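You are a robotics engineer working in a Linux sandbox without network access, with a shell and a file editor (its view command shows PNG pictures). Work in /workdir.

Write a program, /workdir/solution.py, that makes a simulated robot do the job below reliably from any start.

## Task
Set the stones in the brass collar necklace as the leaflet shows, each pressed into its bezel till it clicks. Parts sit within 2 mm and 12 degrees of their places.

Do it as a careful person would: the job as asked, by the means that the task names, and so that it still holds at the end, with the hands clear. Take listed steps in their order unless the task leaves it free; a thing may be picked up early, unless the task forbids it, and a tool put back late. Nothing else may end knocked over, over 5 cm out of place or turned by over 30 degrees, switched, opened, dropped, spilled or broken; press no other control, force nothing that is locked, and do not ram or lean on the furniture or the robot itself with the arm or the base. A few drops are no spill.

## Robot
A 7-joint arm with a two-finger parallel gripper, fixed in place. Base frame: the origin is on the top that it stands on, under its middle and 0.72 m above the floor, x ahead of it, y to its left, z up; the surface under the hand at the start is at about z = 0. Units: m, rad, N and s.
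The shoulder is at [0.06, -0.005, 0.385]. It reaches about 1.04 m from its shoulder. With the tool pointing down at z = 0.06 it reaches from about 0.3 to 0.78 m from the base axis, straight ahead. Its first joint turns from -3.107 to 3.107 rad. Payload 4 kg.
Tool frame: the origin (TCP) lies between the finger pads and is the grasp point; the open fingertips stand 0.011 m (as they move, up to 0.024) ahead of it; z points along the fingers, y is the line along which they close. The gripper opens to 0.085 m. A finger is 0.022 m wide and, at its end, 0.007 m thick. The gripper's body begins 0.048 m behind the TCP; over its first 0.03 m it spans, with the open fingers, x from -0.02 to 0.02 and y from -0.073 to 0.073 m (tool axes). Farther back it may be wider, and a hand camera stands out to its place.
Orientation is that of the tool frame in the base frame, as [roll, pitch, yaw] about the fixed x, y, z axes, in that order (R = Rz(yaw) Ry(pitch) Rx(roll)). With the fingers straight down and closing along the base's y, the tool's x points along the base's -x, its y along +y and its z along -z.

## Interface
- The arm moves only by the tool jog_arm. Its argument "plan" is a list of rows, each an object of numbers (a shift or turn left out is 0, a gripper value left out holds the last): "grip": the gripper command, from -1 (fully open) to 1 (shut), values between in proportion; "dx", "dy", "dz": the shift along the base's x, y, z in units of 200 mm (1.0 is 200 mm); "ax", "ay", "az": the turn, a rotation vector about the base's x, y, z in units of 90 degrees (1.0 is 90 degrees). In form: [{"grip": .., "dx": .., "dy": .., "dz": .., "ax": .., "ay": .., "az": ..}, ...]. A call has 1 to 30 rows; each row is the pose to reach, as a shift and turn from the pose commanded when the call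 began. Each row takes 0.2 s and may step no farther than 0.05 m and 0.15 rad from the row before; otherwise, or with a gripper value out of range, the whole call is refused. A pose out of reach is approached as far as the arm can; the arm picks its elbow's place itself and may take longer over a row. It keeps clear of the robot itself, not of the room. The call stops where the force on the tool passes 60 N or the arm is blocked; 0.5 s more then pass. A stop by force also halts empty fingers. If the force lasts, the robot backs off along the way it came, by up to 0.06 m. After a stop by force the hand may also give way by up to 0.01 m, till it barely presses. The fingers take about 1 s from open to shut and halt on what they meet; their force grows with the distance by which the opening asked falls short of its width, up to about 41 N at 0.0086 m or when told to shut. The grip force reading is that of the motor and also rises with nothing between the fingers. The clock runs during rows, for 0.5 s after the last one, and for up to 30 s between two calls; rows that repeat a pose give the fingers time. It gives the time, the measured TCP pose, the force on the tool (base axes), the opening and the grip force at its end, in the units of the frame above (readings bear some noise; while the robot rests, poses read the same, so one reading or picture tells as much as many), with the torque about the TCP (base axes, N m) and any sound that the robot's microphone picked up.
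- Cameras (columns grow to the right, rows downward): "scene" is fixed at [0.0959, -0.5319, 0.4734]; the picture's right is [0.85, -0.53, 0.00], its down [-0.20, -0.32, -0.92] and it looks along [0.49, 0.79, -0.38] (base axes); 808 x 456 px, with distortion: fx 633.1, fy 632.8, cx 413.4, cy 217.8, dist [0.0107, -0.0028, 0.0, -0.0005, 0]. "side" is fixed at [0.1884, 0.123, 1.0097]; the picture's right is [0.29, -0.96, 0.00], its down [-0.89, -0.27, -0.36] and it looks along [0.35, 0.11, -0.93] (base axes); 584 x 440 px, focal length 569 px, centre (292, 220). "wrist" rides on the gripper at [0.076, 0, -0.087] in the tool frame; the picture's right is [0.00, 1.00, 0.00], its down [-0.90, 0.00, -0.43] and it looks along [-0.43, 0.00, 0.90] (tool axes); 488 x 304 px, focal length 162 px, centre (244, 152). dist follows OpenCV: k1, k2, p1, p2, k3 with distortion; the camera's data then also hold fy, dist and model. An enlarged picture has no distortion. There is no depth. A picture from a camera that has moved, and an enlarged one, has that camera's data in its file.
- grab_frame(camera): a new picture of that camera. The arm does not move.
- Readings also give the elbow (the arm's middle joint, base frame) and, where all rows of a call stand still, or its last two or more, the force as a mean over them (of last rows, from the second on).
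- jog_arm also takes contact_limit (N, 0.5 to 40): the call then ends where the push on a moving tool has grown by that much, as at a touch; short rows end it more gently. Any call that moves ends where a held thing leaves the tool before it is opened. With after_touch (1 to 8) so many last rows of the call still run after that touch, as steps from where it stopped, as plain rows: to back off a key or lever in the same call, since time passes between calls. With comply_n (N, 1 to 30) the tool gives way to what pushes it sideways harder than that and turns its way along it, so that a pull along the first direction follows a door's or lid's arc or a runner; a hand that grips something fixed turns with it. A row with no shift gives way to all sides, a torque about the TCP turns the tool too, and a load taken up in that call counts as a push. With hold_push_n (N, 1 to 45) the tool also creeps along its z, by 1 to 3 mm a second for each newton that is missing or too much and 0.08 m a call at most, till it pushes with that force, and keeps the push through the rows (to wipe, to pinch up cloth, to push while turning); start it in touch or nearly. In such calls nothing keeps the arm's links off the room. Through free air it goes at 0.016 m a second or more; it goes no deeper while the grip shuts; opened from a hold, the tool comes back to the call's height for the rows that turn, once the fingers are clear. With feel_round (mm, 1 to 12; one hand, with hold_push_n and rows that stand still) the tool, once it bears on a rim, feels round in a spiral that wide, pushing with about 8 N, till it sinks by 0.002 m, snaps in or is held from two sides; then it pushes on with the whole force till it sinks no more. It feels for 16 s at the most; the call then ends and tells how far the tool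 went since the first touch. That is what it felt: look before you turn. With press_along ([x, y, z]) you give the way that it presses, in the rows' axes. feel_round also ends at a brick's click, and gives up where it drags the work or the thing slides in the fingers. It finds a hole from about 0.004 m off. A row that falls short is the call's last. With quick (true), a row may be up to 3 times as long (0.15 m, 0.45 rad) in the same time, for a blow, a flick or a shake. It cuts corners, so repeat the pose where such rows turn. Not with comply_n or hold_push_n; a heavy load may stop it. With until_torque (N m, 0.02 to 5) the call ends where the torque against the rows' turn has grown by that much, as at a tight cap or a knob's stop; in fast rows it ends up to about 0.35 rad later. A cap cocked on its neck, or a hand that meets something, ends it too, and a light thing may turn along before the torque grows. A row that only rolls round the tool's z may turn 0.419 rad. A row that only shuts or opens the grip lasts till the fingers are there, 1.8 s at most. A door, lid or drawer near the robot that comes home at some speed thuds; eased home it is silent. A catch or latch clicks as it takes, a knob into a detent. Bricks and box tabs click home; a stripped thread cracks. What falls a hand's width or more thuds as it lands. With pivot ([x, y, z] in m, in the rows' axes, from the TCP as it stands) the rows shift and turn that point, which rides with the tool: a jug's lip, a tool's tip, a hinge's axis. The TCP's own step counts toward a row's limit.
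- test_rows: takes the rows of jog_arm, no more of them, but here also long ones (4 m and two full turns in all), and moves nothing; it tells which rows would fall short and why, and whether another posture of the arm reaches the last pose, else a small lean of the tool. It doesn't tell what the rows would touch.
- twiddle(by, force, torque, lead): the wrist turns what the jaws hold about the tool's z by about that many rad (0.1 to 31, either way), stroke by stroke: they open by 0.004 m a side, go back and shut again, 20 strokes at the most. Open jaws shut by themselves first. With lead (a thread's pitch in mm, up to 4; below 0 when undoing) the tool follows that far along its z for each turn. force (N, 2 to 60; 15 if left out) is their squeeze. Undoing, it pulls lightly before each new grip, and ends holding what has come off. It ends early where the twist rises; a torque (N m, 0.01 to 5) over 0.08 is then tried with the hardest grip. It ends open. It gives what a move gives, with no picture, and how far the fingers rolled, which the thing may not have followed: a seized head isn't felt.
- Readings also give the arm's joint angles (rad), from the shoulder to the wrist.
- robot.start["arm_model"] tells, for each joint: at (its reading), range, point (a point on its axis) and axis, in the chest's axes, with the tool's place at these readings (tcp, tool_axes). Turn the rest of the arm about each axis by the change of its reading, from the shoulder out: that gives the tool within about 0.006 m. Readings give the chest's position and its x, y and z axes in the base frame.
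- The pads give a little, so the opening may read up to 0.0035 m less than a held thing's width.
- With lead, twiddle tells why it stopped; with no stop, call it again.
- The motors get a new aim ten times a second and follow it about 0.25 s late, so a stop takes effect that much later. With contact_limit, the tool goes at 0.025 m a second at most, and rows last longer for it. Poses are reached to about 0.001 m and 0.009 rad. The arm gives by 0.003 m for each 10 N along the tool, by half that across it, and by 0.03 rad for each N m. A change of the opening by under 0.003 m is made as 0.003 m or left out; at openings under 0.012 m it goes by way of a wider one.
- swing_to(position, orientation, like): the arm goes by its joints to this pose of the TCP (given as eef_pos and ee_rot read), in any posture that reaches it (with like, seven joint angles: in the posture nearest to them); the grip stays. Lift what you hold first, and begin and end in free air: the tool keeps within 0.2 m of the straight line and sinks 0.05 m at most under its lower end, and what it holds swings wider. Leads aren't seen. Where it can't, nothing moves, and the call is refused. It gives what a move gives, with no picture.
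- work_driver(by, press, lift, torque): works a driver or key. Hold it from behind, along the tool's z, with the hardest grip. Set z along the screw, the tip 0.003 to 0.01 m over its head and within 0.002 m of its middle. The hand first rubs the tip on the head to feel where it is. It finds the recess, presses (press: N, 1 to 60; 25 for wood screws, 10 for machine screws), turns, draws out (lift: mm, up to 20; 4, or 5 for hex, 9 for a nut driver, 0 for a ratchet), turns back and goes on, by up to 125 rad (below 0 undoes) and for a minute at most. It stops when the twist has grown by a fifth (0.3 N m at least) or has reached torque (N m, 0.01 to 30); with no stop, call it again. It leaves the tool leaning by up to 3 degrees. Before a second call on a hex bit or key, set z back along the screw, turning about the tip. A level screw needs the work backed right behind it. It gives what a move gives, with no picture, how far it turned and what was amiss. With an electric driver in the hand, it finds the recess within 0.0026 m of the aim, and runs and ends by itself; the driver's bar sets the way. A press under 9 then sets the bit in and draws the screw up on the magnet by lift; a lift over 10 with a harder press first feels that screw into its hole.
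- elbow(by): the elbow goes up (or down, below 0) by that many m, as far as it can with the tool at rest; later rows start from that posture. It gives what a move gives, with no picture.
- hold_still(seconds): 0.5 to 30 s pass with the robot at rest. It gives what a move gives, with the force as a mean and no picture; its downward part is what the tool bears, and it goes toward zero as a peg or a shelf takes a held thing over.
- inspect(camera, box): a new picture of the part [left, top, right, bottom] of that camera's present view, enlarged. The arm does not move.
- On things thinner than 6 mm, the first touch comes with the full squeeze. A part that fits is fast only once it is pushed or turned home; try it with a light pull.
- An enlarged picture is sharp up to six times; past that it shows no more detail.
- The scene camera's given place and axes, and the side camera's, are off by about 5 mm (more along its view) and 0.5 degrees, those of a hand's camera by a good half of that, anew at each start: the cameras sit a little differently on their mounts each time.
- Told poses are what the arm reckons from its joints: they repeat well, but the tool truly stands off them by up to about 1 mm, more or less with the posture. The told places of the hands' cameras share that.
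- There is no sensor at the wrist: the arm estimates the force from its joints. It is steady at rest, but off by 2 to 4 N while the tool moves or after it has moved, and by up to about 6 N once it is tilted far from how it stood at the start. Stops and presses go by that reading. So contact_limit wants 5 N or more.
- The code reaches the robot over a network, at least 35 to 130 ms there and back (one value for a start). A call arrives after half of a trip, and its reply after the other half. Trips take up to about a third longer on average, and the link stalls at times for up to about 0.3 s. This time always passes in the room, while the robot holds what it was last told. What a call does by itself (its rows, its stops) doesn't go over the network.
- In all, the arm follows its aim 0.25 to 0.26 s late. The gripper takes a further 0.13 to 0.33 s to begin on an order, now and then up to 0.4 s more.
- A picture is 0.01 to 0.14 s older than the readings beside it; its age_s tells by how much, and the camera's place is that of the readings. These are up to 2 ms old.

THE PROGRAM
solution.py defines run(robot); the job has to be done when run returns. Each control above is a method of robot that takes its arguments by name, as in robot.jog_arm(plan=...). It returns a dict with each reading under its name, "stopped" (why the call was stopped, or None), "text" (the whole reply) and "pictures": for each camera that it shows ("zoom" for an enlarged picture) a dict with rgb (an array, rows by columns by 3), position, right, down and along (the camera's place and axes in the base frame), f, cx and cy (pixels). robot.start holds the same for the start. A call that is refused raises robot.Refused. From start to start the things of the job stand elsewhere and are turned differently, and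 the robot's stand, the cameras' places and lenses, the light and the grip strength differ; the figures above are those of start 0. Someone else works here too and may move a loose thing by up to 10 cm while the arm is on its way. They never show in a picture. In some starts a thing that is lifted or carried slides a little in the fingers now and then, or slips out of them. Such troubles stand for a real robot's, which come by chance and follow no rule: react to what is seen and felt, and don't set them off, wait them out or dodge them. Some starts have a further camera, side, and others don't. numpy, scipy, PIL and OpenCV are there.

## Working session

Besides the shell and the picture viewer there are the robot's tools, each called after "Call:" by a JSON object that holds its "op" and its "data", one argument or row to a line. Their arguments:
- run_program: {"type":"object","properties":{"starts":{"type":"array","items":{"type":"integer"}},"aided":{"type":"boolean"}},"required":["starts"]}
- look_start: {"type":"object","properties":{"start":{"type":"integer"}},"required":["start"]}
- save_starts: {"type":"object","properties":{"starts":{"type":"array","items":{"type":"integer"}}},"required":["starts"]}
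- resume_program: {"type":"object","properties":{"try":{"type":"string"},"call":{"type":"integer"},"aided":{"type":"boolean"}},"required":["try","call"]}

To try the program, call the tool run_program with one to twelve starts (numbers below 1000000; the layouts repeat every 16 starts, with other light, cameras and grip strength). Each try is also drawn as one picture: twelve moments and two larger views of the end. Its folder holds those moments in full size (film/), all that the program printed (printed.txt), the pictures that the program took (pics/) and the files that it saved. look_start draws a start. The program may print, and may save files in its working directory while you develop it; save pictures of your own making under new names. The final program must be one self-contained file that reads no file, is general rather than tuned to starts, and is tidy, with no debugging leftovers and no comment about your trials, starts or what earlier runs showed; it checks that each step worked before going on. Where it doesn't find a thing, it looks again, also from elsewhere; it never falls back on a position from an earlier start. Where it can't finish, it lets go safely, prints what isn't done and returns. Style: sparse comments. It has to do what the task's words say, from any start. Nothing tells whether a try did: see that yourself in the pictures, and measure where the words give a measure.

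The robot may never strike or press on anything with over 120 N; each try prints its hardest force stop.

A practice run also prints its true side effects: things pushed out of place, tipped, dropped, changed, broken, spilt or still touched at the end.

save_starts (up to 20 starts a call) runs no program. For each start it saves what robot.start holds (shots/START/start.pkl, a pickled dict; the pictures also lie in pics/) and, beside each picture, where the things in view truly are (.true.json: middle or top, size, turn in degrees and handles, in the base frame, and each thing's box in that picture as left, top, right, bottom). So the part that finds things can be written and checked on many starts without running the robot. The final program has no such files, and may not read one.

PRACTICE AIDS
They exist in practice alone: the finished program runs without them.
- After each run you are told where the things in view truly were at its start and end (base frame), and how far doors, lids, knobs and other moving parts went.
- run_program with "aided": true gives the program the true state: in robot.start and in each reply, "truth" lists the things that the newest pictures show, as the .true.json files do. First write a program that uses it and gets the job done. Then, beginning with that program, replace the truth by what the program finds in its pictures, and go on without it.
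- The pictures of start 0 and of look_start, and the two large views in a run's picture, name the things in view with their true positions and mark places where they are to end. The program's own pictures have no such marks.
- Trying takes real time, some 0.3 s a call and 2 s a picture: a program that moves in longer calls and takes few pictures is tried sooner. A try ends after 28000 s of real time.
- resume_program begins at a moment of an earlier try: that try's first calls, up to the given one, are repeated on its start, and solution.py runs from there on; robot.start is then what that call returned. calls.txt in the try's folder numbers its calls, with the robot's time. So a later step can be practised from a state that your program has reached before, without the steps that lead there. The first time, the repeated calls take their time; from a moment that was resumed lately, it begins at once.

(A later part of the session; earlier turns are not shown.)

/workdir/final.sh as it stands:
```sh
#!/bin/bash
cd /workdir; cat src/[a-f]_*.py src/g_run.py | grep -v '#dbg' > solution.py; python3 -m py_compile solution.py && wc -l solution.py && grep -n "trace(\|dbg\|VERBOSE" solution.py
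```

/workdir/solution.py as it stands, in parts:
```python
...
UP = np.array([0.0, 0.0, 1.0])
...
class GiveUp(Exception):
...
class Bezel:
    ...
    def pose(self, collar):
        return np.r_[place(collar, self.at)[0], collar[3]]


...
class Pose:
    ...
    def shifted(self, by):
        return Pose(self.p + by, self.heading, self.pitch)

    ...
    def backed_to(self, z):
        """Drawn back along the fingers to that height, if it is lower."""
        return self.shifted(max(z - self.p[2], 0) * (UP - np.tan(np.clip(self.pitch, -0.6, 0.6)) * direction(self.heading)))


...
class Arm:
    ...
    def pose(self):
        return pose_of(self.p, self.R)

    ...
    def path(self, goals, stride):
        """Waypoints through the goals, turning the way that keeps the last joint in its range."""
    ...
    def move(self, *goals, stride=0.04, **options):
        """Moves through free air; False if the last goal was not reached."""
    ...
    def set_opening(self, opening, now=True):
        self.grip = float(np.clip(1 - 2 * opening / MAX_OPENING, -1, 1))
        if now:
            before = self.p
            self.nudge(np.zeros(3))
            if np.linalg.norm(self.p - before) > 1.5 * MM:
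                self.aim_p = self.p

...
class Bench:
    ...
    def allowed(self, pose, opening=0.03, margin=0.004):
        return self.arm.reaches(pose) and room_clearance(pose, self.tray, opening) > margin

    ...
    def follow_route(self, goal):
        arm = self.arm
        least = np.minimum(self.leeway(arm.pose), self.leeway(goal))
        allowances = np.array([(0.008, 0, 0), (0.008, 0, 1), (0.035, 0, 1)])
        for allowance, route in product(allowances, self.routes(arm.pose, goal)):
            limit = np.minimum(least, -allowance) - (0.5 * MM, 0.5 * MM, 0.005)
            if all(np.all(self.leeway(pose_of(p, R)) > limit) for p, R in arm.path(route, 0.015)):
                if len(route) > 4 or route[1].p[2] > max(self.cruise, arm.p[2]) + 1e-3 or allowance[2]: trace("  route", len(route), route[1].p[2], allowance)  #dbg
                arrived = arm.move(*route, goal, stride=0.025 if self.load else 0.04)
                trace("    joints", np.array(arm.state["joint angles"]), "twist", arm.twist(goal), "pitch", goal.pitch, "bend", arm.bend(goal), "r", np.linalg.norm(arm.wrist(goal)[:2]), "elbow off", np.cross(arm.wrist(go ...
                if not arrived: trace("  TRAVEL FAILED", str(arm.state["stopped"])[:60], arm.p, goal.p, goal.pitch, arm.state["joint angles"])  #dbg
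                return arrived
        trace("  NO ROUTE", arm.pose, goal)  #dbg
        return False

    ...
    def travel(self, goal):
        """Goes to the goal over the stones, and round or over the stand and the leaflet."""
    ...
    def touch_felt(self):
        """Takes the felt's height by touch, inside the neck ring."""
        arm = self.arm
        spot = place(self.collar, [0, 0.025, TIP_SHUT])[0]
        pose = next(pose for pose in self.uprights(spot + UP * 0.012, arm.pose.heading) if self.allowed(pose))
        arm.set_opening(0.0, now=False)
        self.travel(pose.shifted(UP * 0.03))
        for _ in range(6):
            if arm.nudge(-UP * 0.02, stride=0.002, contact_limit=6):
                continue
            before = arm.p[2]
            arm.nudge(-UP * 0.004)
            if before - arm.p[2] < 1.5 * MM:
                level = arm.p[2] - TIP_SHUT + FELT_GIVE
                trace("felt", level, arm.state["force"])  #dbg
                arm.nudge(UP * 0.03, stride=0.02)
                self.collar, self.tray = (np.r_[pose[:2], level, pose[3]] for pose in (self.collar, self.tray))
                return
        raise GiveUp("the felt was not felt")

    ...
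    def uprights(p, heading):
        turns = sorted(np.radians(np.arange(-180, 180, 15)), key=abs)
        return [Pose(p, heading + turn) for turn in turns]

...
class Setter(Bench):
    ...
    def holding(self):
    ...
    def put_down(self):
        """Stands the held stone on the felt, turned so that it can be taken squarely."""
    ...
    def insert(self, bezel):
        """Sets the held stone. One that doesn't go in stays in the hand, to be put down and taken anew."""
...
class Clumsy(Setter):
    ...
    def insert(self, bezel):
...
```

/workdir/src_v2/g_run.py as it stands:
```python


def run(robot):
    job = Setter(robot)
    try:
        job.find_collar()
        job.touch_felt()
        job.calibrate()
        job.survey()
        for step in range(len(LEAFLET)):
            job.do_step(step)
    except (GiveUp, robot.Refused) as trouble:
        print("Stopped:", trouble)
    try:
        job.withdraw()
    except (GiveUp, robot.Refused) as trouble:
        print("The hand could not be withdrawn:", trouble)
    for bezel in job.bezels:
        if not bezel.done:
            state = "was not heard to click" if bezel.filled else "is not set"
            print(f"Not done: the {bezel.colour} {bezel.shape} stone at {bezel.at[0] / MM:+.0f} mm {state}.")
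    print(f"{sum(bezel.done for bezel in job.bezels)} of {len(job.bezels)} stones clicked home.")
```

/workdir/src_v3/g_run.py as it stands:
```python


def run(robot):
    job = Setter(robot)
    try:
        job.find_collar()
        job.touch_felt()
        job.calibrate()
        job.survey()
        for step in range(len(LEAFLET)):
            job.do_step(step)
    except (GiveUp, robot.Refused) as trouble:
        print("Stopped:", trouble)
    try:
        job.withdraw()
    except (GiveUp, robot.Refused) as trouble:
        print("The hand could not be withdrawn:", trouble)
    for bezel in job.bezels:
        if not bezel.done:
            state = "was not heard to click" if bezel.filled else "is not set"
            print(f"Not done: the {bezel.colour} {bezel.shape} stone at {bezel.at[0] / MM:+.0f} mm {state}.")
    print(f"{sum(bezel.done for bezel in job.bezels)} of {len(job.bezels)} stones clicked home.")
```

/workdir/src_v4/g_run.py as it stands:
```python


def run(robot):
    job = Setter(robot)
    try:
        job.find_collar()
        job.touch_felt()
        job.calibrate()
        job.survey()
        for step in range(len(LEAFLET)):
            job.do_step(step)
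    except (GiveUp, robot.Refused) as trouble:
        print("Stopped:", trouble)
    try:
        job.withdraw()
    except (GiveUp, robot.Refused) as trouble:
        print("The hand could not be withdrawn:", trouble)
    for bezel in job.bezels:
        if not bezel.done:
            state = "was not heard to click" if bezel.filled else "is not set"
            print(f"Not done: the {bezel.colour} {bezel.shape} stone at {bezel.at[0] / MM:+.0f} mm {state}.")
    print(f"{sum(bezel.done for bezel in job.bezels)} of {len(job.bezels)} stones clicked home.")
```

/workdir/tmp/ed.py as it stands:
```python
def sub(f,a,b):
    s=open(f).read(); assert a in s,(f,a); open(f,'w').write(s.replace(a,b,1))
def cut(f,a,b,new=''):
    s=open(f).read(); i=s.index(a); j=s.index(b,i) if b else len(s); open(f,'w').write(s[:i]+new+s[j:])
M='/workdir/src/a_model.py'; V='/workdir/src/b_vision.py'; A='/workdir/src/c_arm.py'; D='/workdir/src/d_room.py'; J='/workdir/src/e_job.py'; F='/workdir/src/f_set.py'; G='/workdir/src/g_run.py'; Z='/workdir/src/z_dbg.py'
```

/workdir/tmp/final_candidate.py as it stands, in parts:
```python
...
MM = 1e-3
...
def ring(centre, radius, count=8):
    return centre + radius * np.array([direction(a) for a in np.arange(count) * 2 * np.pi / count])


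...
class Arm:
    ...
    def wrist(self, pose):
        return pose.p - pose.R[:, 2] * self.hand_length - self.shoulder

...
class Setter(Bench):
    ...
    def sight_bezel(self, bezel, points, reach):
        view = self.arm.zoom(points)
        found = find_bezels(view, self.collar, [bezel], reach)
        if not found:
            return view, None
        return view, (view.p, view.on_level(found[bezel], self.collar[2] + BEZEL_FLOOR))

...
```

View /workdir/tmp/leaflets.png

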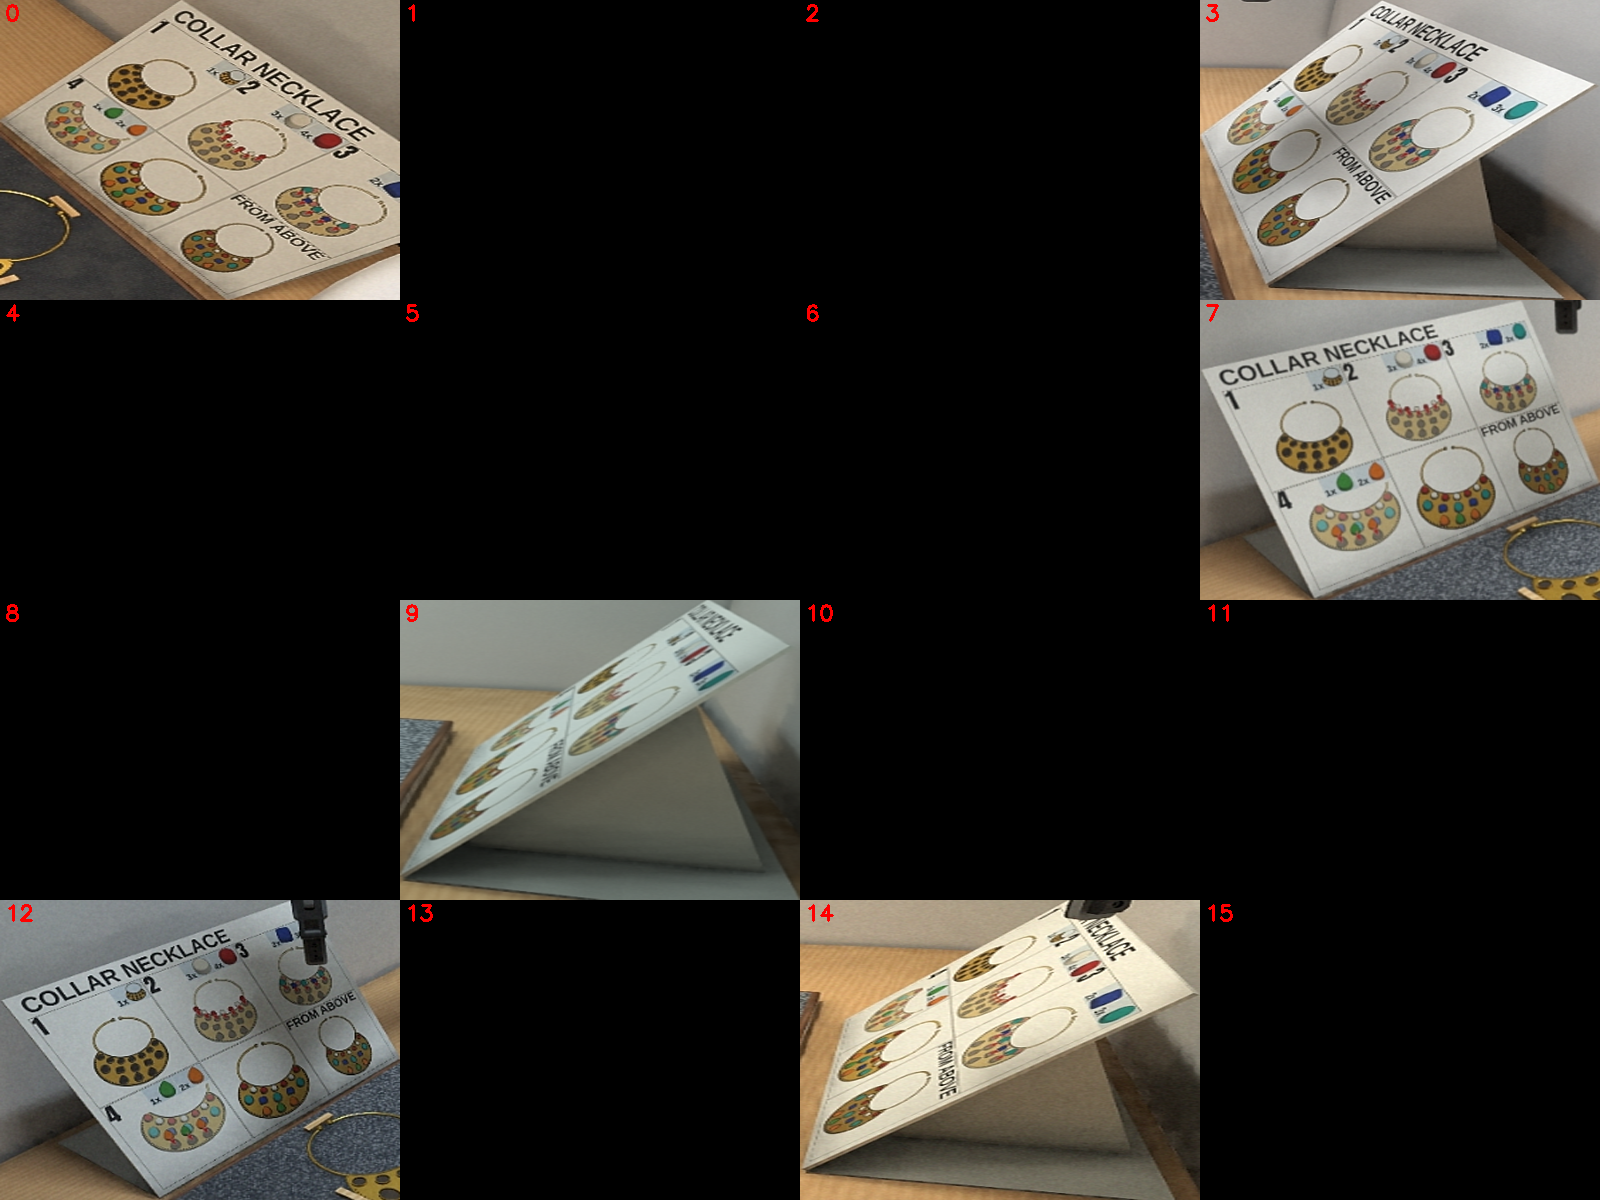

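```bash
cd /workdir && cat > tmp/e3.py <<'E'
import sys; sys.path.insert(0,'/workdir/tmp')
from ed import *
sub(J,'''        pose = next(pose for pose in self.uprights(spot + UP * 0.012, arm.pose.heading) if self.allowed(pose))
        arm.set_opening(0.0, now=False)
        self.travel(pose.shifted(UP * 0.03))
''','''        pose = next(filter(self.allowed, self.uprights(spot + UP * 0.012, arm.pose.heading)), None)
        arm.set_opening(0.0, now=False)
        if pose is None or not any(self.travel(pose.shifted(UP * 0.03)) for _ in range(2)):
            raise GiveUp("the felt is out of reach")
''')
sub(F,'''        arm = self.arm
        if self.holding():
            self.put_down()
        arm.move(arm.pose.backed_to(0.1), stride=0.015)
''','''        arm = self.arm
        for _ in range(3):
            if self.holding():
                self.put_down()
        arm.move(arm.pose.backed_to(0.1), stride=0.015)
''')
E
python3 tmp/e3.py && ./final.sh; cat > tmp/unused.py <<'E'
import ast,re,collections
src=open('/workdir/solution.py').read(); t=ast.parse(src)
words=collections.Counter(re.findall(r'[A-Za-z_]\w*',src))
for n in ast.walk(t):
    if isinstance(n,(ast.FunctionDef,ast.ClassDef)) and words[n.name]<2: print('unused def',n.name)
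    if isinstance(n,ast.FunctionDef):
        st={x.id for x in ast.walk(n) if isinstance(x,ast.Name) and isinstance(x.ctx,ast.Store)}
        ld={x.id for x in ast.walk(n) if isinstance(x,ast.Name) and isinstance(x.ctx,ast.Load)}
        args={a.arg for a in n.args.args}-{'self'}
        for v in (st|args)-ld-{'_'}: print('unused var',n.name,v)
for n in t.body:
    if isinstance(n,ast.Assign):
        for x in ast.walk(n):
            if isinstance(x,ast.Name) and isinstance(x.ctx,ast.Store) and words[x.id]<2: print('unused const',x.id)
    if isinstance(n,(ast.Import,ast.ImportFrom)):
        for a in n.names:
            if words[(a.asname or a.name)]<2: print('unused import',a.name)
print('long lines',sum(len(l)>130 for l in src.splitlines()), max(map(len,src.splitlines())))
E
python3 tmp/unused.py; grep -n "open(\|pickle\|truth\|import " solution.py; grep -n "#" solution.py | cut -c1-150; awk 'length>130{print FILENAME":"NR": "$0}' solution.py
```

```text
1770 solution.py
unused def run
long lines 4 144
2:from dataclasses import dataclass, field, replace
3:from functools import lru_cache
4:from itertools import product
6:import cv2
7:import numpy as np
8:from scipy import ndimage
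9:from scipy.linalg import block_diag
10:from scipy.optimize import least_squares
11:from scipy.spatial.transform import Rotation
19:# Hue in degrees, its spread, and the least saturation.
23:# The leaflet's steps: colour and bezel middle in mm. The collar's y points to the clasp.
34:# The jig's stops: ranges of x and y.
38:# Heights over the felt.
44:# Fingertips ahead of the TCP, when shut and when a stone's width apart.
49:# The fingertips stay this far over a stone's foot, so that they clear the bezel's rim.
341:        # The floor is bounded by the rim's top on the near side and by the wall's foot beyond.
385:        # Overexposed orange turns yellow.
410:            # Felt is grey and brass glares, so white has to be far paler than what is round it.
490:    # Three times round, of which the second is kept, so that the loop closes.
543:    # A stone's underside mirrors what it lies on, so the outline may fall short there.
545:    # Besides the stone's own shift, each view may be off a little.
845:    # Sections: z, and the half widths along x and y.
1071:    # The collar
1164:        # Twist in degrees, pitch, and the camera's place from the middle, in the heading's axes.
1187:    # The stones
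1284:        # Brass and stones may glare from above, so they are also viewed aslant.
1319:    # Planning
1361:                # A stone that is left on its side stands best on its broad side, so it is held by its ends.
1388:    # Picking
1394:        # A wider picture is exposed differently.
1477:            # A stone that has shifted in a light grip may still be there.
1543:    # Putting down
1569:                    # A stone that is left on its side has to be taken with the hand leaning the other way.
1587:    # Setting
solution.py:673:         slope = np.arcsin(wrist[2] / stretch) - np.arccos(np.clip((stretch ** 2 + fore ** 2 - upper ** 2) / (2 * stretch * fore), -1, 1))
solution.py:1287:         table = sorted([*product((-0.36, 0.36), (-0.2, -0.06, 0.08)), *product(np.arange(-3, 4, 2) * 0.07, (-0.21,))], key=distance)
solution.py:1571:                     if abs(pose.pitch) > 0.3 and not all(self.allowed(p, margin=0.012) for p in (onward, onward.backed_to(self.cruise))):
solution.py:1614:         view, slant = self.sight_bezel(bezel, np.vstack([ring(floor, length / 2 + 0.004), ring(foot + UP * 0.008, length / 2 + 0.006)]), 2 * MM)
```

```bash
cd /workdir && cat > tmp/e4.py <<'E'
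import sys; sys.path.insert(0,'/workdir/tmp')
from ed import *
sub(A,'''        slope = np.arcsin(wrist[2] / stretch) - np.arccos(np.clip((stretch ** 2 + fore ** 2 - upper ** 2) / (2 * stretch * fore), -1, 1))
''','''        at_wrist = np.arccos(np.clip((stretch ** 2 + fore ** 2 - upper ** 2) / (2 * stretch * fore), -1, 1))
        slope = np.arcsin(wrist[2] / stretch) - at_wrist
''')
sub(J,'''        table = sorted([*product((-0.36, 0.36), (-0.2, -0.06, 0.08)), *product(np.arange(-3, 4, 2) * 0.07, (-0.21,))], key=distance)
''','''        front = [(x, -0.21) for x in (-0.21, -0.07, 0.07, 0.21)]
        table = sorted([*product((-0.36, 0.36), (-0.2, -0.06, 0.08)), *front], key=distance)
''')
sub(F,'''                    if abs(pose.pitch) > 0.3 and not all(self.allowed(p, margin=0.012) for p in (onward, onward.backed_to(self.cruise))):
''','''                    way = (onward, onward.backed_to(self.cruise))
                    if abs(pose.pitch) > 0.3 and not all(self.allowed(p, margin=0.012) for p in way):
''')
sub(F,'''        view, slant = self.sight_bezel(bezel, np.vstack([ring(floor, length / 2 + 0.004), ring(foot + UP * 0.008, length / 2 + 0.006)]), 2 * MM)
''','''        both = np.vstack([ring(floor, length / 2 + 0.004), ring(foot + UP * 0.008, length / 2 + 0.006)])
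        view, slant = self.sight_bezel(bezel, both, 2 * MM)
''')
E
python3 tmp/e4.py && ./final.sh; python3 tmp/unused.py; python3 -c "import solution"; md5sum solution.py; cp solution.py tmp/final_candidate.py
```

```text
1774 solution.py
unused def run
long lines 0 130
b981262f1fa888e644d4d49f16ffe9de  solution.py
```

Call:
{"op": "run_program", "data": {
  "starts": [1008,1009,1010,1011,1012,1013,1014,1015,1016,1017,1018,1019]
}}

```text
start 1008: the program ran to its end; ended at 708 s after 624 calls; force stops 0; side effects: none; picture: runs/034_start1008/film.png
truly, at the start (base frame, m): red round stone middle [0.581, 0.309, 0.034], turned -135.0 degrees; white round stone middle [0.418, 0.061, 0.034], turned -135.0 degrees; red round stone middle [0.337, 0.065, 0.034], turned -135.0 degrees; white round stone middle [0.704, 0.263, 0.034], turned -135.0 degrees; red round stone middle [0.662, 0.305, 0.034], turned -135.0 degrees; white round stone middle [0.658, 0.387, 0.034], turned -135.0 degrees; red round stone middle [0.421, -0.02, 0.034], turned -135.0 degrees; teal oval stone middle [0.298, 0.026, 0.034], turned -135.0 degrees; blue square stone middle [0.379, 0.023, 0.034], turned -135.0 degrees; teal oval stone middle [0.619, 0.348, 0.034], turned -135.0 degrees; blue square stone middle [0.743, 0.302, 0.034], turned -135.0 degrees; teal oval stone middle [0.701, 0.344, 0.034], turned -135.0 degrees; orange drop stone middle [0.375, 0.104, 0.034], turned -135.0 degrees; green drop stone middle [0.623, 0.266, 0.034], turned -135.0 degrees; orange drop stone middle [0.34, -0.016, 0.034], turned -135.0 degrees; brass collar middle [0.551, 0.133, 0.027], turned -135.0 degrees
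truly, at the end (base frame, m): red round stone middle [0.602, 0.178, 0.031], turned -104.0 degrees; white round stone middle [0.531, 0.155, 0.031], turned -75.0 degrees; red round stone middle [0.508, 0.084, 0.031], turned -178.0 degrees; white round stone middle [0.576, 0.178, 0.031], turned -120.0 degrees; red round stone middle [0.552, 0.17, 0.031], turned -136.0 degrees; white round stone middle [0.508, 0.11, 0.031], turned -135.0 degrees; red round stone middle [0.516, 0.134, 0.031], turned -105.0 degrees; teal oval stone middle [0.478, 0.115, 0.031], turned -135.0 degrees; blue square stone middle [0.489, 0.148, 0.031], turned -135.0 degrees; teal oval stone middle [0.571, 0.208, 0.031], turned -135.0 degrees; blue square stone middle [0.538, 0.197, 0.031], turned 135.0 degrees; teal oval stone middle [0.51, 0.176, 0.031], turned -135.0 degrees; orange drop stone middle [0.514, 0.222, 0.031], turned -133.0 degrees; green drop stone middle [0.486, 0.2, 0.031], turned -134.0 degrees; orange drop stone middle [0.465, 0.172, 0.031], turned -134.0 degrees; brass collar middle [0.552, 0.134, 0.027], turned -135.0 degrees
15 of 15 stones clicked home.

start 1009: the program ran to its end; ended at 722 s after 619 calls; force stops 0; side effects: none; picture: runs/034_start1009/film.png
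truly, at the start (base frame, m): red round stone middle [0.545, 0.274, 0.034], turned -135.0 degrees; white round stone middle [0.383, 0.026, 0.034], turned -135.0 degrees; red round stone middle [0.301, 0.03, 0.034], turned -135.0 degrees; white round stone middle [0.669, 0.228, 0.034], turned -135.0 degrees; red round stone middle [0.626, 0.27, 0.034], turned -135.0 degrees; white round stone middle [0.623, 0.351, 0.034], turned -135.0 degrees; red round stone middle [0.386, -0.055, 0.034], turned -135.0 degrees; teal oval stone middle [0.262, -0.009, 0.034], turned -135.0 degrees; blue square stone middle [0.344, -0.013, 0.034], turned -135.0 degrees; teal oval stone middle [0.584, 0.313, 0.034], turned -135.0 degrees; blue square stone middle [0.708, 0.267, 0.034], turned -135.0 degrees; teal oval stone middle [0.665, 0.309, 0.034], turned -135.0 degrees; orange drop stone middle [0.34, 0.069, 0.034], turned -135.0 degrees; green drop stone middle [0.588, 0.231, 0.034], turned -135.0 degrees; orange drop stone middle [0.305, -0.052, 0.034], turned -135.0 degrees; brass collar middle [0.516, 0.098, 0.027], turned -135.0 degrees
truly, at the end (base frame, m): red round stone middle [0.567, 0.143, 0.031], turned -165.0 degrees; white round stone middle [0.496, 0.12, 0.031], turned -75.0 degrees; red round stone middle [0.473, 0.049, 0.031], turned -119.0 degrees; white round stone middle [0.541, 0.143, 0.031], turned -100.0 degrees; red round stone middle [0.516, 0.135, 0.031], turned -135.0 degrees; white round stone middle [0.473, 0.074, 0.031], turned -150.0 degrees; red round stone middle [0.481, 0.099, 0.031], turned -104.0 degrees; teal oval stone middle [0.443, 0.079, 0.031], turned -134.0 degrees; blue square stone middle [0.454, 0.112, 0.031], turned -44.0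 degrees; teal oval stone middle [0.536, 0.172, 0.031], turned -135.0 degrees; blue square stone middle [0.503, 0.161, 0.031], turned 136.0 degrees; teal oval stone middle [0.475, 0.141, 0.031], turned -135.0 degrees; orange drop stone middle [0.479, 0.186, 0.031], turned -134.0 degrees; green drop stone middle [0.451, 0.164, 0.031], turned -134.0 degrees; orange drop stone middle [0.429, 0.136, 0.031], turned -134.0 degrees; brass collar middle [0.517, 0.098, 0.027], turned -135.0 degrees
15 of 15 stones clicked home.

start 1010: the program ran to its end; ended at 839 s after 672 calls; force stops 0; side effects: none; picture: runs/034_start1010/film.png
truly, at the start (base frame, m): red round stone middle [0.581, 0.38, 0.034], turned -135.0 degrees; white round stone middle [0.418, 0.132, 0.034], turned -135.0 degrees; red round stone middle [0.337, 0.136, 0.034], turned -135.0 degrees; white round stone middle [0.704, 0.334, 0.034], turned -135.0 degrees; red round stone middle [0.662, 0.376, 0.034], turned -135.0 degrees; white round stone middle [0.658, 0.457, 0.034], turned -135.0 degrees; red round stone middle [0.421, 0.051, 0.034], turned -135.0 degrees; teal oval stone middle [0.298, 0.097, 0.034], turned -135.0 degrees; blue square stone middle [0.379, 0.093, 0.034], turned -135.0 degrees; teal oval stone middle [0.62, 0.418, 0.034], turned -135.0 degrees; blue square stone middle [0.743, 0.372, 0.034], turned -135.0 degrees; teal oval stone middle [0.701, 0.415, 0.034], turned -135.0 degrees; orange drop stone middle [0.376, 0.175, 0.034], turned -135.0 degrees; green drop stone middle [0.623, 0.337, 0.034], turned -135.0 degrees; orange drop stone middle [0.34, 0.054, 0.034], turned -135.0 degrees
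truly, at the end (base frame, m): red round stone middle [0.6, 0.249, 0.031], turned -135.0 degrees; white round stone middle [0.529, 0.226, 0.031], turned -89.0 degrees; red round stone middle [0.506, 0.156, 0.031], turned -166.0 degrees; white round stone middle [0.575, 0.249, 0.031], turned -106.0 degrees; red round stone middle [0.55, 0.241, 0.031], turned -119.0 degrees; white round stone middle [0.506, 0.181, 0.031], turned -135.0 degrees; red round stone middle [0.514, 0.206, 0.031], turned -105.0 degrees; teal oval stone middle [0.477, 0.186, 0.031], turned -136.0 degrees; blue square stone middle [0.488, 0.219, 0.031], turned -135.0 degrees; teal oval stone middle [0.57, 0.279, 0.031], turned -136.0 degrees; blue square stone middle [0.537, 0.268, 0.031], turned -46.0 degrees; teal oval stone middle [0.508, 0.248, 0.031], turned 44.0 degrees; orange drop stone middle [0.513, 0.293, 0.031], turned -135.0 degrees; green drop stone middle [0.485, 0.271, 0.031], turned -135.0 degrees; orange drop stone middle [0.463, 0.243, 0.031], turned -135.0 degrees; brass collar middle [0.551, 0.205, 0.027], turned -135.0 degrees
15 of 15 stones clicked home.

start 1011: the program ran to its end; ended at 818 s after 675 calls; force stops 0; side effects: none; picture: runs/034_start1011/film.png
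truly, at the start (base frame, m): red round stone middle [0.142, 0.529, 0.034], turned -90.0 degrees; white round stone middle [0.202, 0.239, 0.034], turned -90.0 degrees; red round stone middle [0.142, 0.184, 0.034], turned -90.0 degrees; white round stone middle [0.262, 0.584, 0.034], turned -90.0 degrees; red round stone middle [0.202, 0.584, 0.034], turned -90.0 degrees; white round stone middle [0.142, 0.639, 0.034], turned -90.0 degrees; red round stone middle [0.262, 0.184, 0.034], turned -90.0 degrees; teal oval stone middle [0.142, 0.129, 0.034], turned -90.0 degrees; blue square stone middle [0.202, 0.184, 0.034], turned -90.0 degrees; teal oval stone middle [0.142, 0.584, 0.034], turned -90.0 degrees; blue square stone middle [0.262, 0.639, 0.034], turned -90.0 degrees; teal oval stone middle [0.202, 0.639, 0.034], turned -90.0 degrees; orange drop stone middle [0.142, 0.239, 0.034], turned -90.0 degrees; green drop stone middle [0.202, 0.529, 0.034], turned -90.0 degrees; orange drop stone middle [0.202, 0.129, 0.034], turned -90.0 degrees
truly, at the end (base frame, m): red round stone middle [0.248, 0.45, 0.031], turned -60.0 degrees; white round stone middle [0.214, 0.384, 0.031], turned -151.0 degrees; red round stone middle [0.248, 0.318, 0.031], turned -179.0 degrees; white round stone middle [0.23, 0.432, 0.031], turned -75.0 degrees; red round stone middle [0.218, 0.409, 0.031], turned -91.0 degrees; white round stone middle [0.23, 0.336, 0.031], turned -105.0 degrees; red round stone middle [0.218, 0.359, 0.031], turned -105.0 degrees; teal oval stone middle [0.205, 0.318, 0.031], turned -90.0 degrees; blue square stone middle [0.189, 0.35, 0.031], turned -90.0 degrees; teal oval stone middle [0.206, 0.45, 0.031], turned -91.0 degrees; blue square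 stone middle [0.19, 0.419, 0.031], turned -90.0 degrees; teal oval stone middle [0.184, 0.384, 0.031], turned -90.0 degrees; orange drop stone middle [0.156, 0.42, 0.031], turned -89.0 degrees; green drop stone middle [0.151, 0.384, 0.031], turned -90.0 degrees; orange drop stone middle [0.155, 0.349, 0.031], turned -90.0 degrees; brass collar middle [0.244, 0.384, 0.027], turned -90.0 degrees
The orange stone is not in the fingers any more; looking for it.
15 of 15 stones clicked home.

start 1012: the program ran to its end; ended at 706 s after 607 calls; force stops 0; side effects: none; picture: runs/034_start1012/film.png
truly, at the start (base frame, m): red round stone middle [0.581, 0.309, 0.034], turned -135.0 degrees; white round stone middle [0.418, 0.061, 0.034], turned -135.0 degrees; red round stone middle [0.337, 0.065, 0.034], turned -135.0 degrees; white round stone middle [0.704, 0.263, 0.034], turned -135.0 degrees; red round stone middle [0.662, 0.305, 0.034], turned -135.0 degrees; white round stone middle [0.658, 0.387, 0.034], turned -135.0 degrees; red round stone middle [0.421, -0.02, 0.034], turned -135.0 degrees; teal oval stone middle [0.298, 0.026, 0.034], turned -135.0 degrees; blue square stone middle [0.379, 0.023, 0.034], turned -135.0 degrees; teal oval stone middle [0.619, 0.348, 0.034], turned -135.0 degrees; blue square stone middle [0.743, 0.302, 0.034], turned -135.0 degrees; teal oval stone middle [0.701, 0.344, 0.034], turned -135.0 degrees; orange drop stone middle [0.375, 0.104, 0.034], turned -135.0 degrees; green drop stone middle [0.623, 0.266, 0.034], turned -135.0 degrees; orange drop stone middle [0.34, -0.016, 0.034], turned -135.0 degrees; brass collar middle [0.551, 0.133, 0.027], turned -135.0 degrees
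truly, at the end (base frame, m): red round stone middle [0.601, 0.178, 0.031], turned -103.0 degrees; white round stone middle [0.53, 0.155, 0.031], turned -75.0 degrees; red round stone middle [0.507, 0.085, 0.031], turned -179.0 degrees; white round stone middle [0.575, 0.178, 0.031], turned -120.0 degrees; red round stone middle [0.551, 0.171, 0.031], turned -135.0 degrees; white round stone middle [0.507, 0.11, 0.031], turned -135.0 degrees; red round stone middle [0.515, 0.135, 0.031], turned -105.0 degrees; teal oval stone middle [0.478, 0.115, 0.031], turned -129.0 degrees; blue square stone middle [0.488, 0.148, 0.031], turned -135.0 degrees; teal oval stone middle [0.571, 0.208, 0.031], turned -142.0 degrees; blue square stone middle [0.537, 0.197, 0.031], turned 135.0 degrees; teal oval stone middle [0.509, 0.177, 0.031], turned -135.0 degrees; orange drop stone middle [0.514, 0.222, 0.031], turned -135.0 degrees; green drop stone middle [0.486, 0.2, 0.031], turned -135.0 degrees; orange drop stone middle [0.464, 0.172, 0.031], turned -135.0 degrees; brass collar middle [0.552, 0.134, 0.027], turned -135.0 degrees
15 of 15 stones clicked home.

start 1013: the program ran to its end; ended at 885 s after 722 calls; force stops 0; side effects: none; picture: runs/034_start1013/film.png
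truly, at the start (base frame, m): red round stone middle [0.474, 0.344, 0.034], turned -135.0 degrees; white round stone middle [0.312, 0.097, 0.034], turned -135.0 degrees; red round stone middle [0.231, 0.1, 0.034], turned -135.0 degrees; white round stone middle [0.598, 0.298, 0.034], turned -135.0 degrees; red round stone middle [0.556, 0.341, 0.034], turned -135.0 degrees; white round stone middle [0.552, 0.422, 0.034], turned -135.0 degrees; red round stone middle [0.315, 0.016, 0.034], turned -135.0 degrees; teal oval stone middle [0.192, 0.062, 0.034], turned -135.0 degrees; blue square stone middle [0.273, 0.058, 0.034], turned -135.0 degrees; teal oval stone middle [0.513, 0.383, 0.034], turned -135.0 degrees; blue square stone middle [0.637, 0.337, 0.034], turned -135.0 degrees; teal oval stone middle [0.595, 0.38, 0.034], turned -135.0 degrees; orange drop stone middle [0.269, 0.139, 0.034], turned -135.0 degrees; green drop stone middle [0.517, 0.302, 0.034], turned -135.0 degrees; orange drop stone middle [0.234, 0.019, 0.034], turned -135.0 degrees; brass collar middle [0.445, 0.169, 0.027], turned -135.0 degrees
truly, at the end (base frame, m): red round stone middle [0.495, 0.213, 0.031], turned -105.0 degrees; white round stone middle [0.425, 0.19, 0.031], turned -44.0 degrees; red round stone middle [0.402, 0.119, 0.031], turned -120.0 degrees; white round stone middle [0.47, 0.213, 0.031], turned -120.0 degrees; red round stone middle [0.445, 0.205, 0.031], turned -119.0 degrees; white round stone middle [0.402, 0.145, 0.031], turned -135.0 degrees; red round stone middle [0.409, 0.169, 0.031], turned -59.0 degrees; teal oval stone middle [0.372, 0.149, 0.031], turned -134.0 degrees; blue square stone middle [0.383, 0.183, 0.031], turned -45.0 degrees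; teal oval stone middle [0.465, 0.243, 0.031], turned -135.0 degrees; blue square stone middle [0.432, 0.232, 0.031], turned -134.0 degrees; teal oval stone middle [0.403, 0.211, 0.031], turned -135.0 degrees; orange drop stone middle [0.408, 0.256, 0.031], turned -134.0 degrees; green drop stone middle [0.38, 0.235, 0.031], turned -134.0 degrees; orange drop stone middle [0.358, 0.207, 0.031], turned -135.0 degrees; brass collar middle [0.446, 0.169, 0.027], turned -135.0 degrees
The blue stone is not in the fingers any more; looking for it.
15 of 15 stones clicked home.

start 1014: the program ran to its end; ended at 944 s after 799 calls; force stops 0; side effects: none; picture: runs/034_start1014/film.png
truly, at the start (base frame, m): red round stone middle [0.51, 0.238, 0.034], turned -135.0 degrees; white round stone middle [0.347, -0.009, 0.034], turned -135.0 degrees; red round stone middle [0.266, -0.006, 0.034], turned -135.0 degrees; white round stone middle [0.634, 0.192, 0.034], turned -135.0 degrees; red round stone middle [0.591, 0.235, 0.034], turned -135.0 degrees; white round stone middle [0.588, 0.316, 0.034], turned -135.0 degrees; red round stone middle [0.351, -0.091, 0.034], turned -135.0 degrees; teal oval stone middle [0.227, -0.045, 0.034], turned -135.0 degrees; blue square stone middle [0.308, -0.048, 0.034], turned -135.0 degrees; teal oval stone middle [0.549, 0.277, 0.034], turned -135.0 degrees; blue square stone middle [0.672, 0.231, 0.034], turned -135.0 degrees; teal oval stone middle [0.63, 0.274, 0.034], turned -135.0 degrees; orange drop stone middle [0.305, 0.033, 0.034], turned -135.0 degrees; green drop stone middle [0.552, 0.196, 0.034], turned -135.0 degrees; orange drop stone middle [0.269, -0.087, 0.034], turned -135.0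 degrees
truly, at the end (base frame, m): red round stone middle [0.531, 0.107, 0.031], turned -164.0 degrees; white round stone middle [0.46, 0.085, 0.031], turned -31.0 degrees; red round stone middle [0.436, 0.014, 0.031], turned -88.0 degrees; white round stone middle [0.505, 0.107, 0.031], turned -61.0 degrees; red round stone middle [0.481, 0.1, 0.031], turned -136.0 degrees; white round stone middle [0.437, 0.04, 0.031], turned -166.0 degrees; red round stone middle [0.445, 0.064, 0.031], turned -118.0 degrees; teal oval stone middle [0.407, 0.044, 0.031], turned -135.0 degrees; blue square stone middle [0.418, 0.078, 0.031], turned -135.0 degrees; teal oval stone middle [0.501, 0.137, 0.031], turned -135.0 degrees; blue square stone middle [0.467, 0.126, 0.031], turned -135.0 degrees; teal oval stone middle [0.439, 0.106, 0.031], turned -136.0 degrees; orange drop stone middle [0.444, 0.151, 0.031], turned -135.0 degrees; green drop stone middle [0.416, 0.129, 0.031], turned -135.0 degrees; orange drop stone middle [0.394, 0.102, 0.031], turned -135.0 degrees; brass collar middle [0.481, 0.063, 0.027], turned -135.0 degrees
The blue stone is not in the fingers any more; looking for it.
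The blue stone is not in the fingers any more; looking for it.
15 of 15 stones clicked home.

start 1015: the program ran to its end; ended at 793 s after 664 calls; force stops 0; side effects: none; picture: runs/034_start1015/film.png
truly, at the start (base frame, m): red round stone middle [0.545, 0.344, 0.034], turned -135.0 degrees; white round stone middle [0.383, 0.097, 0.034], turned -135.0 degrees; red round stone middle [0.301, 0.1, 0.034], turned -135.0 degrees; white round stone middle [0.669, 0.298, 0.034], turned -135.0 degrees; red round stone middle [0.627, 0.341, 0.034], turned -135.0 degrees; white round stone middle [0.623, 0.422, 0.034], turned -135.0 degrees; red round stone middle [0.386, 0.015, 0.034], turned -135.0 degrees; teal oval stone middle [0.262, 0.061, 0.034], turned -135.0 degrees; blue square stone middle [0.344, 0.058, 0.034], turned -135.0 degrees; teal oval stone middle [0.584, 0.383, 0.034], turned -135.0 degrees; blue square stone middle [0.708, 0.337, 0.034], turned -135.0 degrees; teal oval stone middle [0.665, 0.38, 0.034], turned -135.0 degrees; orange drop stone middle [0.34, 0.139, 0.034], turned -135.0 degrees; green drop stone middle [0.588, 0.302, 0.034], turned -135.0 degrees; orange drop stone middle [0.305, 0.019, 0.034], turned -135.0 degrees; collar necklace leaflet middle [0.733, 0.0, 0.133], turned -136.0 degrees
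truly, at the end (base frame, m): red round stone middle [0.566, 0.214, 0.031], turned -105.0 degrees; white round stone middle [0.495, 0.191, 0.031], turned -90.0 degrees; red round stone middle [0.472, 0.12, 0.031], turned -108.0 degrees; white round stone middle [0.54, 0.214, 0.031], turned -120.0 degrees; red round stone middle [0.516, 0.206, 0.031], turned -120.0 degrees; white round stone middle [0.472, 0.146, 0.031], turned -135.0 degrees; red round stone middle [0.48, 0.17, 0.031], turned -61.0 degrees; teal oval stone middle [0.442, 0.151, 0.031], turned -135.0 degrees; blue square stone middle [0.453, 0.184, 0.031], turned -135.0 degrees; teal oval stone middle [0.536, 0.243, 0.031], turned -130.0 degrees; blue square stone middle [0.502, 0.233, 0.031], turned -136.0 degrees; teal oval stone middle [0.474, 0.212, 0.031], turned -135.0 degrees; orange drop stone middle [0.479, 0.257, 0.031], turned -135.0 degrees; green drop stone middle [0.451, 0.236, 0.031], turned -135.0 degrees; orange drop stone middle [0.429, 0.208, 0.031], turned -136.0 degrees; brass collar middle [0.516, 0.17, 0.027], turned -135.0 degrees
15 of 15 stones clicked home.

start 1016: the program ran to its end; ended at 812 s after 669 calls; force stops 0; side effects: none; picture: runs/034_start1016/film.png
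truly, at the start (base frame, m): red round stone middle [0.142, 0.529, 0.034], turned -90.0 degrees; white round stone middle [0.202, 0.239, 0.034], turned -90.0 degrees; red round stone middle [0.142, 0.184, 0.034], turned -90.0 degrees; white round stone middle [0.262, 0.584, 0.034], turned -90.0 degrees; red round stone middle [0.202, 0.584, 0.034], turned -90.0 degrees; white round stone middle [0.142, 0.639, 0.034], turned -90.0 degrees; red round stone middle [0.262, 0.184, 0.034], turned -90.0 degrees; teal oval stone middle [0.142, 0.129, 0.034], turned -90.0 degrees; blue square stone middle [0.202, 0.184, 0.034], turned -90.0 degrees; teal oval stone middle [0.142, 0.584, 0.034], turned -90.0 degrees; blue square stone middle [0.262, 0.639, 0.034], turned -90.0 degrees; teal oval stone middle [0.202, 0.639, 0.034], turned -90.0 degrees; orange drop stone middle [0.142, 0.239, 0.034], turned -90.0 degrees; green drop stone middle [0.202, 0.529, 0.034], turned -90.0 degrees; orange drop stone middle [0.202, 0.129, 0.034], turned -90.0 degrees; collar necklace leaflet middle [0.518, 0.4, 0.133], turned -90.0 degrees
truly, at the end (base frame, m): red round stone middle [0.249, 0.451, 0.031], turned -60.0 degrees; white round stone middle [0.216, 0.385, 0.031], turned 15.0 degrees; red round stone middle [0.249, 0.319, 0.031], turned 180.0 degrees; white round stone middle [0.231, 0.433, 0.031], turned -75.0 degrees; red round stone middle [0.22, 0.41, 0.031], turned -90.0 degrees; white round stone middle [0.231, 0.337, 0.031], turned -105.0 degrees; red round stone middle [0.22, 0.36, 0.031], turned -76.0 degrees; teal oval stone middle [0.207, 0.319, 0.031], turned -90.0 degrees; blue square stone middle [0.191, 0.351, 0.031], turned -90.0 degrees; teal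 oval stone middle [0.207, 0.451, 0.031], turned -91.0 degrees; blue square stone middle [0.191, 0.42, 0.031], turned -91.0 degrees; teal oval stone middle [0.186, 0.385, 0.031], turned -91.0 degrees; orange drop stone middle [0.157, 0.42, 0.031], turned -89.0 degrees; green drop stone middle [0.153, 0.385, 0.031], turned -91.0 degrees; orange drop stone middle [0.157, 0.35, 0.031], turned -89.0 degrees; brass collar middle [0.246, 0.385, 0.027], turned -90.0 degrees
15 of 15 stones clicked home.

start 1017: the program ran to its end; ended at 848 s after 664 calls; force stops 0; side effects: none; picture: runs/034_start1017/film.png
truly, at the start (base frame, m): red round stone middle [0.545, 0.344, 0.034], turned -135.0 degrees; white round stone middle [0.383, 0.097, 0.034], turned -135.0 degrees; red round stone middle [0.301, 0.1, 0.034], turned -135.0 degrees; white round stone middle [0.669, 0.298, 0.034], turned -135.0 degrees; red round stone middle [0.627, 0.341, 0.034], turned -135.0 degrees; white round stone middle [0.623, 0.422, 0.034], turned -135.0 degrees; red round stone middle [0.386, 0.015, 0.034], turned -135.0 degrees; teal oval stone middle [0.262, 0.061, 0.034], turned -135.0 degrees; blue square stone middle [0.344, 0.058, 0.034], turned -135.0 degrees; teal oval stone middle [0.584, 0.383, 0.034], turned -135.0 degrees; blue square stone middle [0.708, 0.337, 0.034], turned -135.0 degrees; teal oval stone middle [0.665, 0.38, 0.034], turned -135.0 degrees; orange drop stone middle [0.34, 0.139, 0.034], turned -135.0 degrees; green drop stone middle [0.588, 0.302, 0.034], turned -135.0 degrees; orange drop stone middle [0.305, 0.019, 0.034], turned -135.0 degrees
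truly, at the end (base frame, m): red round stone middle [0.566, 0.213, 0.031], turned -105.0 degrees; white round stone middle [0.495, 0.191, 0.031], turned -89.0 degrees; red round stone middle [0.472, 0.12, 0.031], turned -109.0 degrees; white round stone middle [0.541, 0.214, 0.031], turned -120.0 degrees; red round stone middle [0.516, 0.206, 0.031], turned -119.0 degrees; white round stone middle [0.472, 0.146, 0.031], turned -135.0 degrees; red round stone middle [0.48, 0.17, 0.031], turned -60.0 degrees; teal oval stone middle [0.443, 0.15, 0.031], turned -136.0 degrees; blue square stone middle [0.453, 0.184, 0.031], turned -135.0 degrees; teal oval stone middle [0.536, 0.243, 0.031], turned -135.0 degrees; blue square stone middle [0.503, 0.232, 0.031], turned 135.0 degrees; teal oval stone middle [0.474, 0.212, 0.031], turned -136.0 degrees; orange drop stone middle [0.479, 0.257, 0.031], turned -136.0 degrees; green drop stone middle [0.451, 0.235, 0.031], turned -136.0 degrees; orange drop stone middle [0.429, 0.208, 0.031], turned -136.0 degrees; brass collar middle [0.517, 0.169, 0.027], turned -135.0 degrees
15 of 15 stones clicked home.

start 1018: the program ran to its end; ended at 1254 s after 972 calls; force stops 0; side effects: none; picture: runs/034_start1018/film.png
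truly, at the start (base frame, m): red round stone middle [0.581, 0.309, 0.034], turned -135.0 degrees; white round stone middle [0.418, 0.061, 0.034], turned -135.0 degrees; red round stone middle [0.337, 0.065, 0.034], turned -135.0 degrees; white round stone middle [0.704, 0.263, 0.034], turned -135.0 degrees; red round stone middle [0.662, 0.305, 0.034], turned -135.0 degrees; white round stone middle [0.658, 0.387, 0.034], turned -135.0 degrees; red round stone middle [0.421, -0.02, 0.034], turned -135.0 degrees; teal oval stone middle [0.298, 0.026, 0.034], turned -135.0 degrees; blue square stone middle [0.379, 0.023, 0.034], turned -135.0 degrees; teal oval stone middle [0.619, 0.348, 0.034], turned -135.0 degrees; blue square stone middle [0.743, 0.302, 0.034], turned -135.0 degrees; teal oval stone middle [0.701, 0.344, 0.034], turned -135.0 degrees; orange drop stone middle [0.375, 0.104, 0.034], turned -135.0 degrees; green drop stone middle [0.623, 0.266, 0.034], turned -135.0 degrees; orange drop stone middle [0.34, -0.016, 0.034], turned -135.0 degrees; brass collar middle [0.551, 0.133, 0.027], turned -135.0 degrees
truly, at the end (base frame, m): red round stone middle [0.602, 0.178, 0.031], turned -105.0 degrees; white round stone middle [0.576, 0.178, 0.031], turned -121.0 degrees; red round stone middle [0.508, 0.084, 0.031], turned -150.0 degrees; white round stone middle [0.508, 0.11, 0.031], turned -142.0 degrees; red round stone middle [0.552, 0.17, 0.031], turned -98.0 degrees; white round stone middle [0.531, 0.155, 0.031], turned -150.0 degrees; red round stone middle [0.516, 0.134, 0.031], turned -120.0 degrees; teal oval stone middle [0.478, 0.115, 0.031], turned -135.0 degrees; blue square stone middle [0.489, 0.148, 0.031], turned -135.0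 degrees; teal oval stone middle [0.572, 0.208, 0.031], turned -135.0 degrees; blue square stone middle [0.538, 0.197, 0.031], turned 135.0 degrees; teal oval stone middle [0.51, 0.176, 0.031], turned -135.0 degrees; orange drop stone middle [0.515, 0.221, 0.031], turned -135.0 degrees; green drop stone middle [0.487, 0.2, 0.031], turned -135.0 degrees; orange drop stone middle [0.465, 0.172, 0.031], turned -136.0 degrees; brass collar middle [0.553, 0.134, 0.027], turned -135.0 degrees
The white stone is not in the fingers any more; looking for it.
The white stone is not in the fingers any more; looking for it.
The white stone is not in the fingers any more; looking for it.
The red stone is not in the fingers any more; looking for it.
The white stone is not in the fingers any more; looking for it.
The teal stone is not in the fingers any more; looking for it.
15 of 15 stones clicked home.

start 1019: the program ran to its end; ended at 785 s after 648 calls; force stops 0; side effects: none; picture: runs/034_start1019/film.png
truly, at the start (base frame, m): red round stone middle [0.581, 0.309, 0.034], turned -135.0 degrees; white round stone middle [0.418, 0.062, 0.034], turned -135.0 degrees; red round stone middle [0.337, 0.065, 0.034], turned -135.0 degrees; white round stone middle [0.704, 0.263, 0.034], turned -135.0 degrees; red round stone middle [0.662, 0.305, 0.034], turned -135.0 degrees; white round stone middle [0.658, 0.387, 0.034], turned -135.0 degrees; red round stone middle [0.421, -0.02, 0.034], turned -135.0 degrees; teal oval stone middle [0.298, 0.026, 0.034], turned -135.0 degrees; blue square stone middle [0.379, 0.023, 0.034], turned -135.0 degrees; teal oval stone middle [0.619, 0.348, 0.034], turned -135.0 degrees; blue square stone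 middle [0.743, 0.302, 0.034], turned -135.0 degrees; teal oval stone middle [0.701, 0.344, 0.034], turned -135.0 degrees; orange drop stone middle [0.375, 0.104, 0.034], turned -135.0 degrees; green drop stone middle [0.623, 0.267, 0.034], turned -135.0 degrees; orange drop stone middle [0.34, -0.016, 0.034], turned -135.0 degrees; collar necklace leaflet middle [0.788, -0.013, 0.133], turned -135.0 degrees
truly, at the end (base frame, m): red round stone middle [0.602, 0.178, 0.031], turned -105.0 degrees; white round stone middle [0.531, 0.155, 0.031], turned -75.0 degrees; red round stone middle [0.508, 0.084, 0.031], turned -179.0 degrees; white round stone middle [0.576, 0.178, 0.031], turned -120.0 degrees; red round stone middle [0.552, 0.17, 0.031], turned -136.0 degrees; white round stone middle [0.508, 0.11, 0.031], turned -135.0 degrees; red round stone middle [0.516, 0.134, 0.031], turned -105.0 degrees; teal oval stone middle [0.478, 0.115, 0.031], turned -136.0 degrees; blue square stone middle [0.489, 0.148, 0.031], turned -135.0 degrees; teal oval stone middle [0.572, 0.208, 0.031], turned -136.0 degrees; blue square stone middle [0.538, 0.197, 0.031], turned 135.0 degrees; teal oval stone middle [0.51, 0.176, 0.031], turned -135.0 degrees; orange drop stone middle [0.515, 0.221, 0.031], turned -135.0 degrees; green drop stone middle [0.487, 0.2, 0.031], turned -135.0 degrees; orange drop stone middle [0.465, 0.172, 0.031], turned -134.0 degrees; brass collar middle [0.552, 0.134, 0.027], turned -135.0 degrees
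15 of 15 stones clicked home.
```

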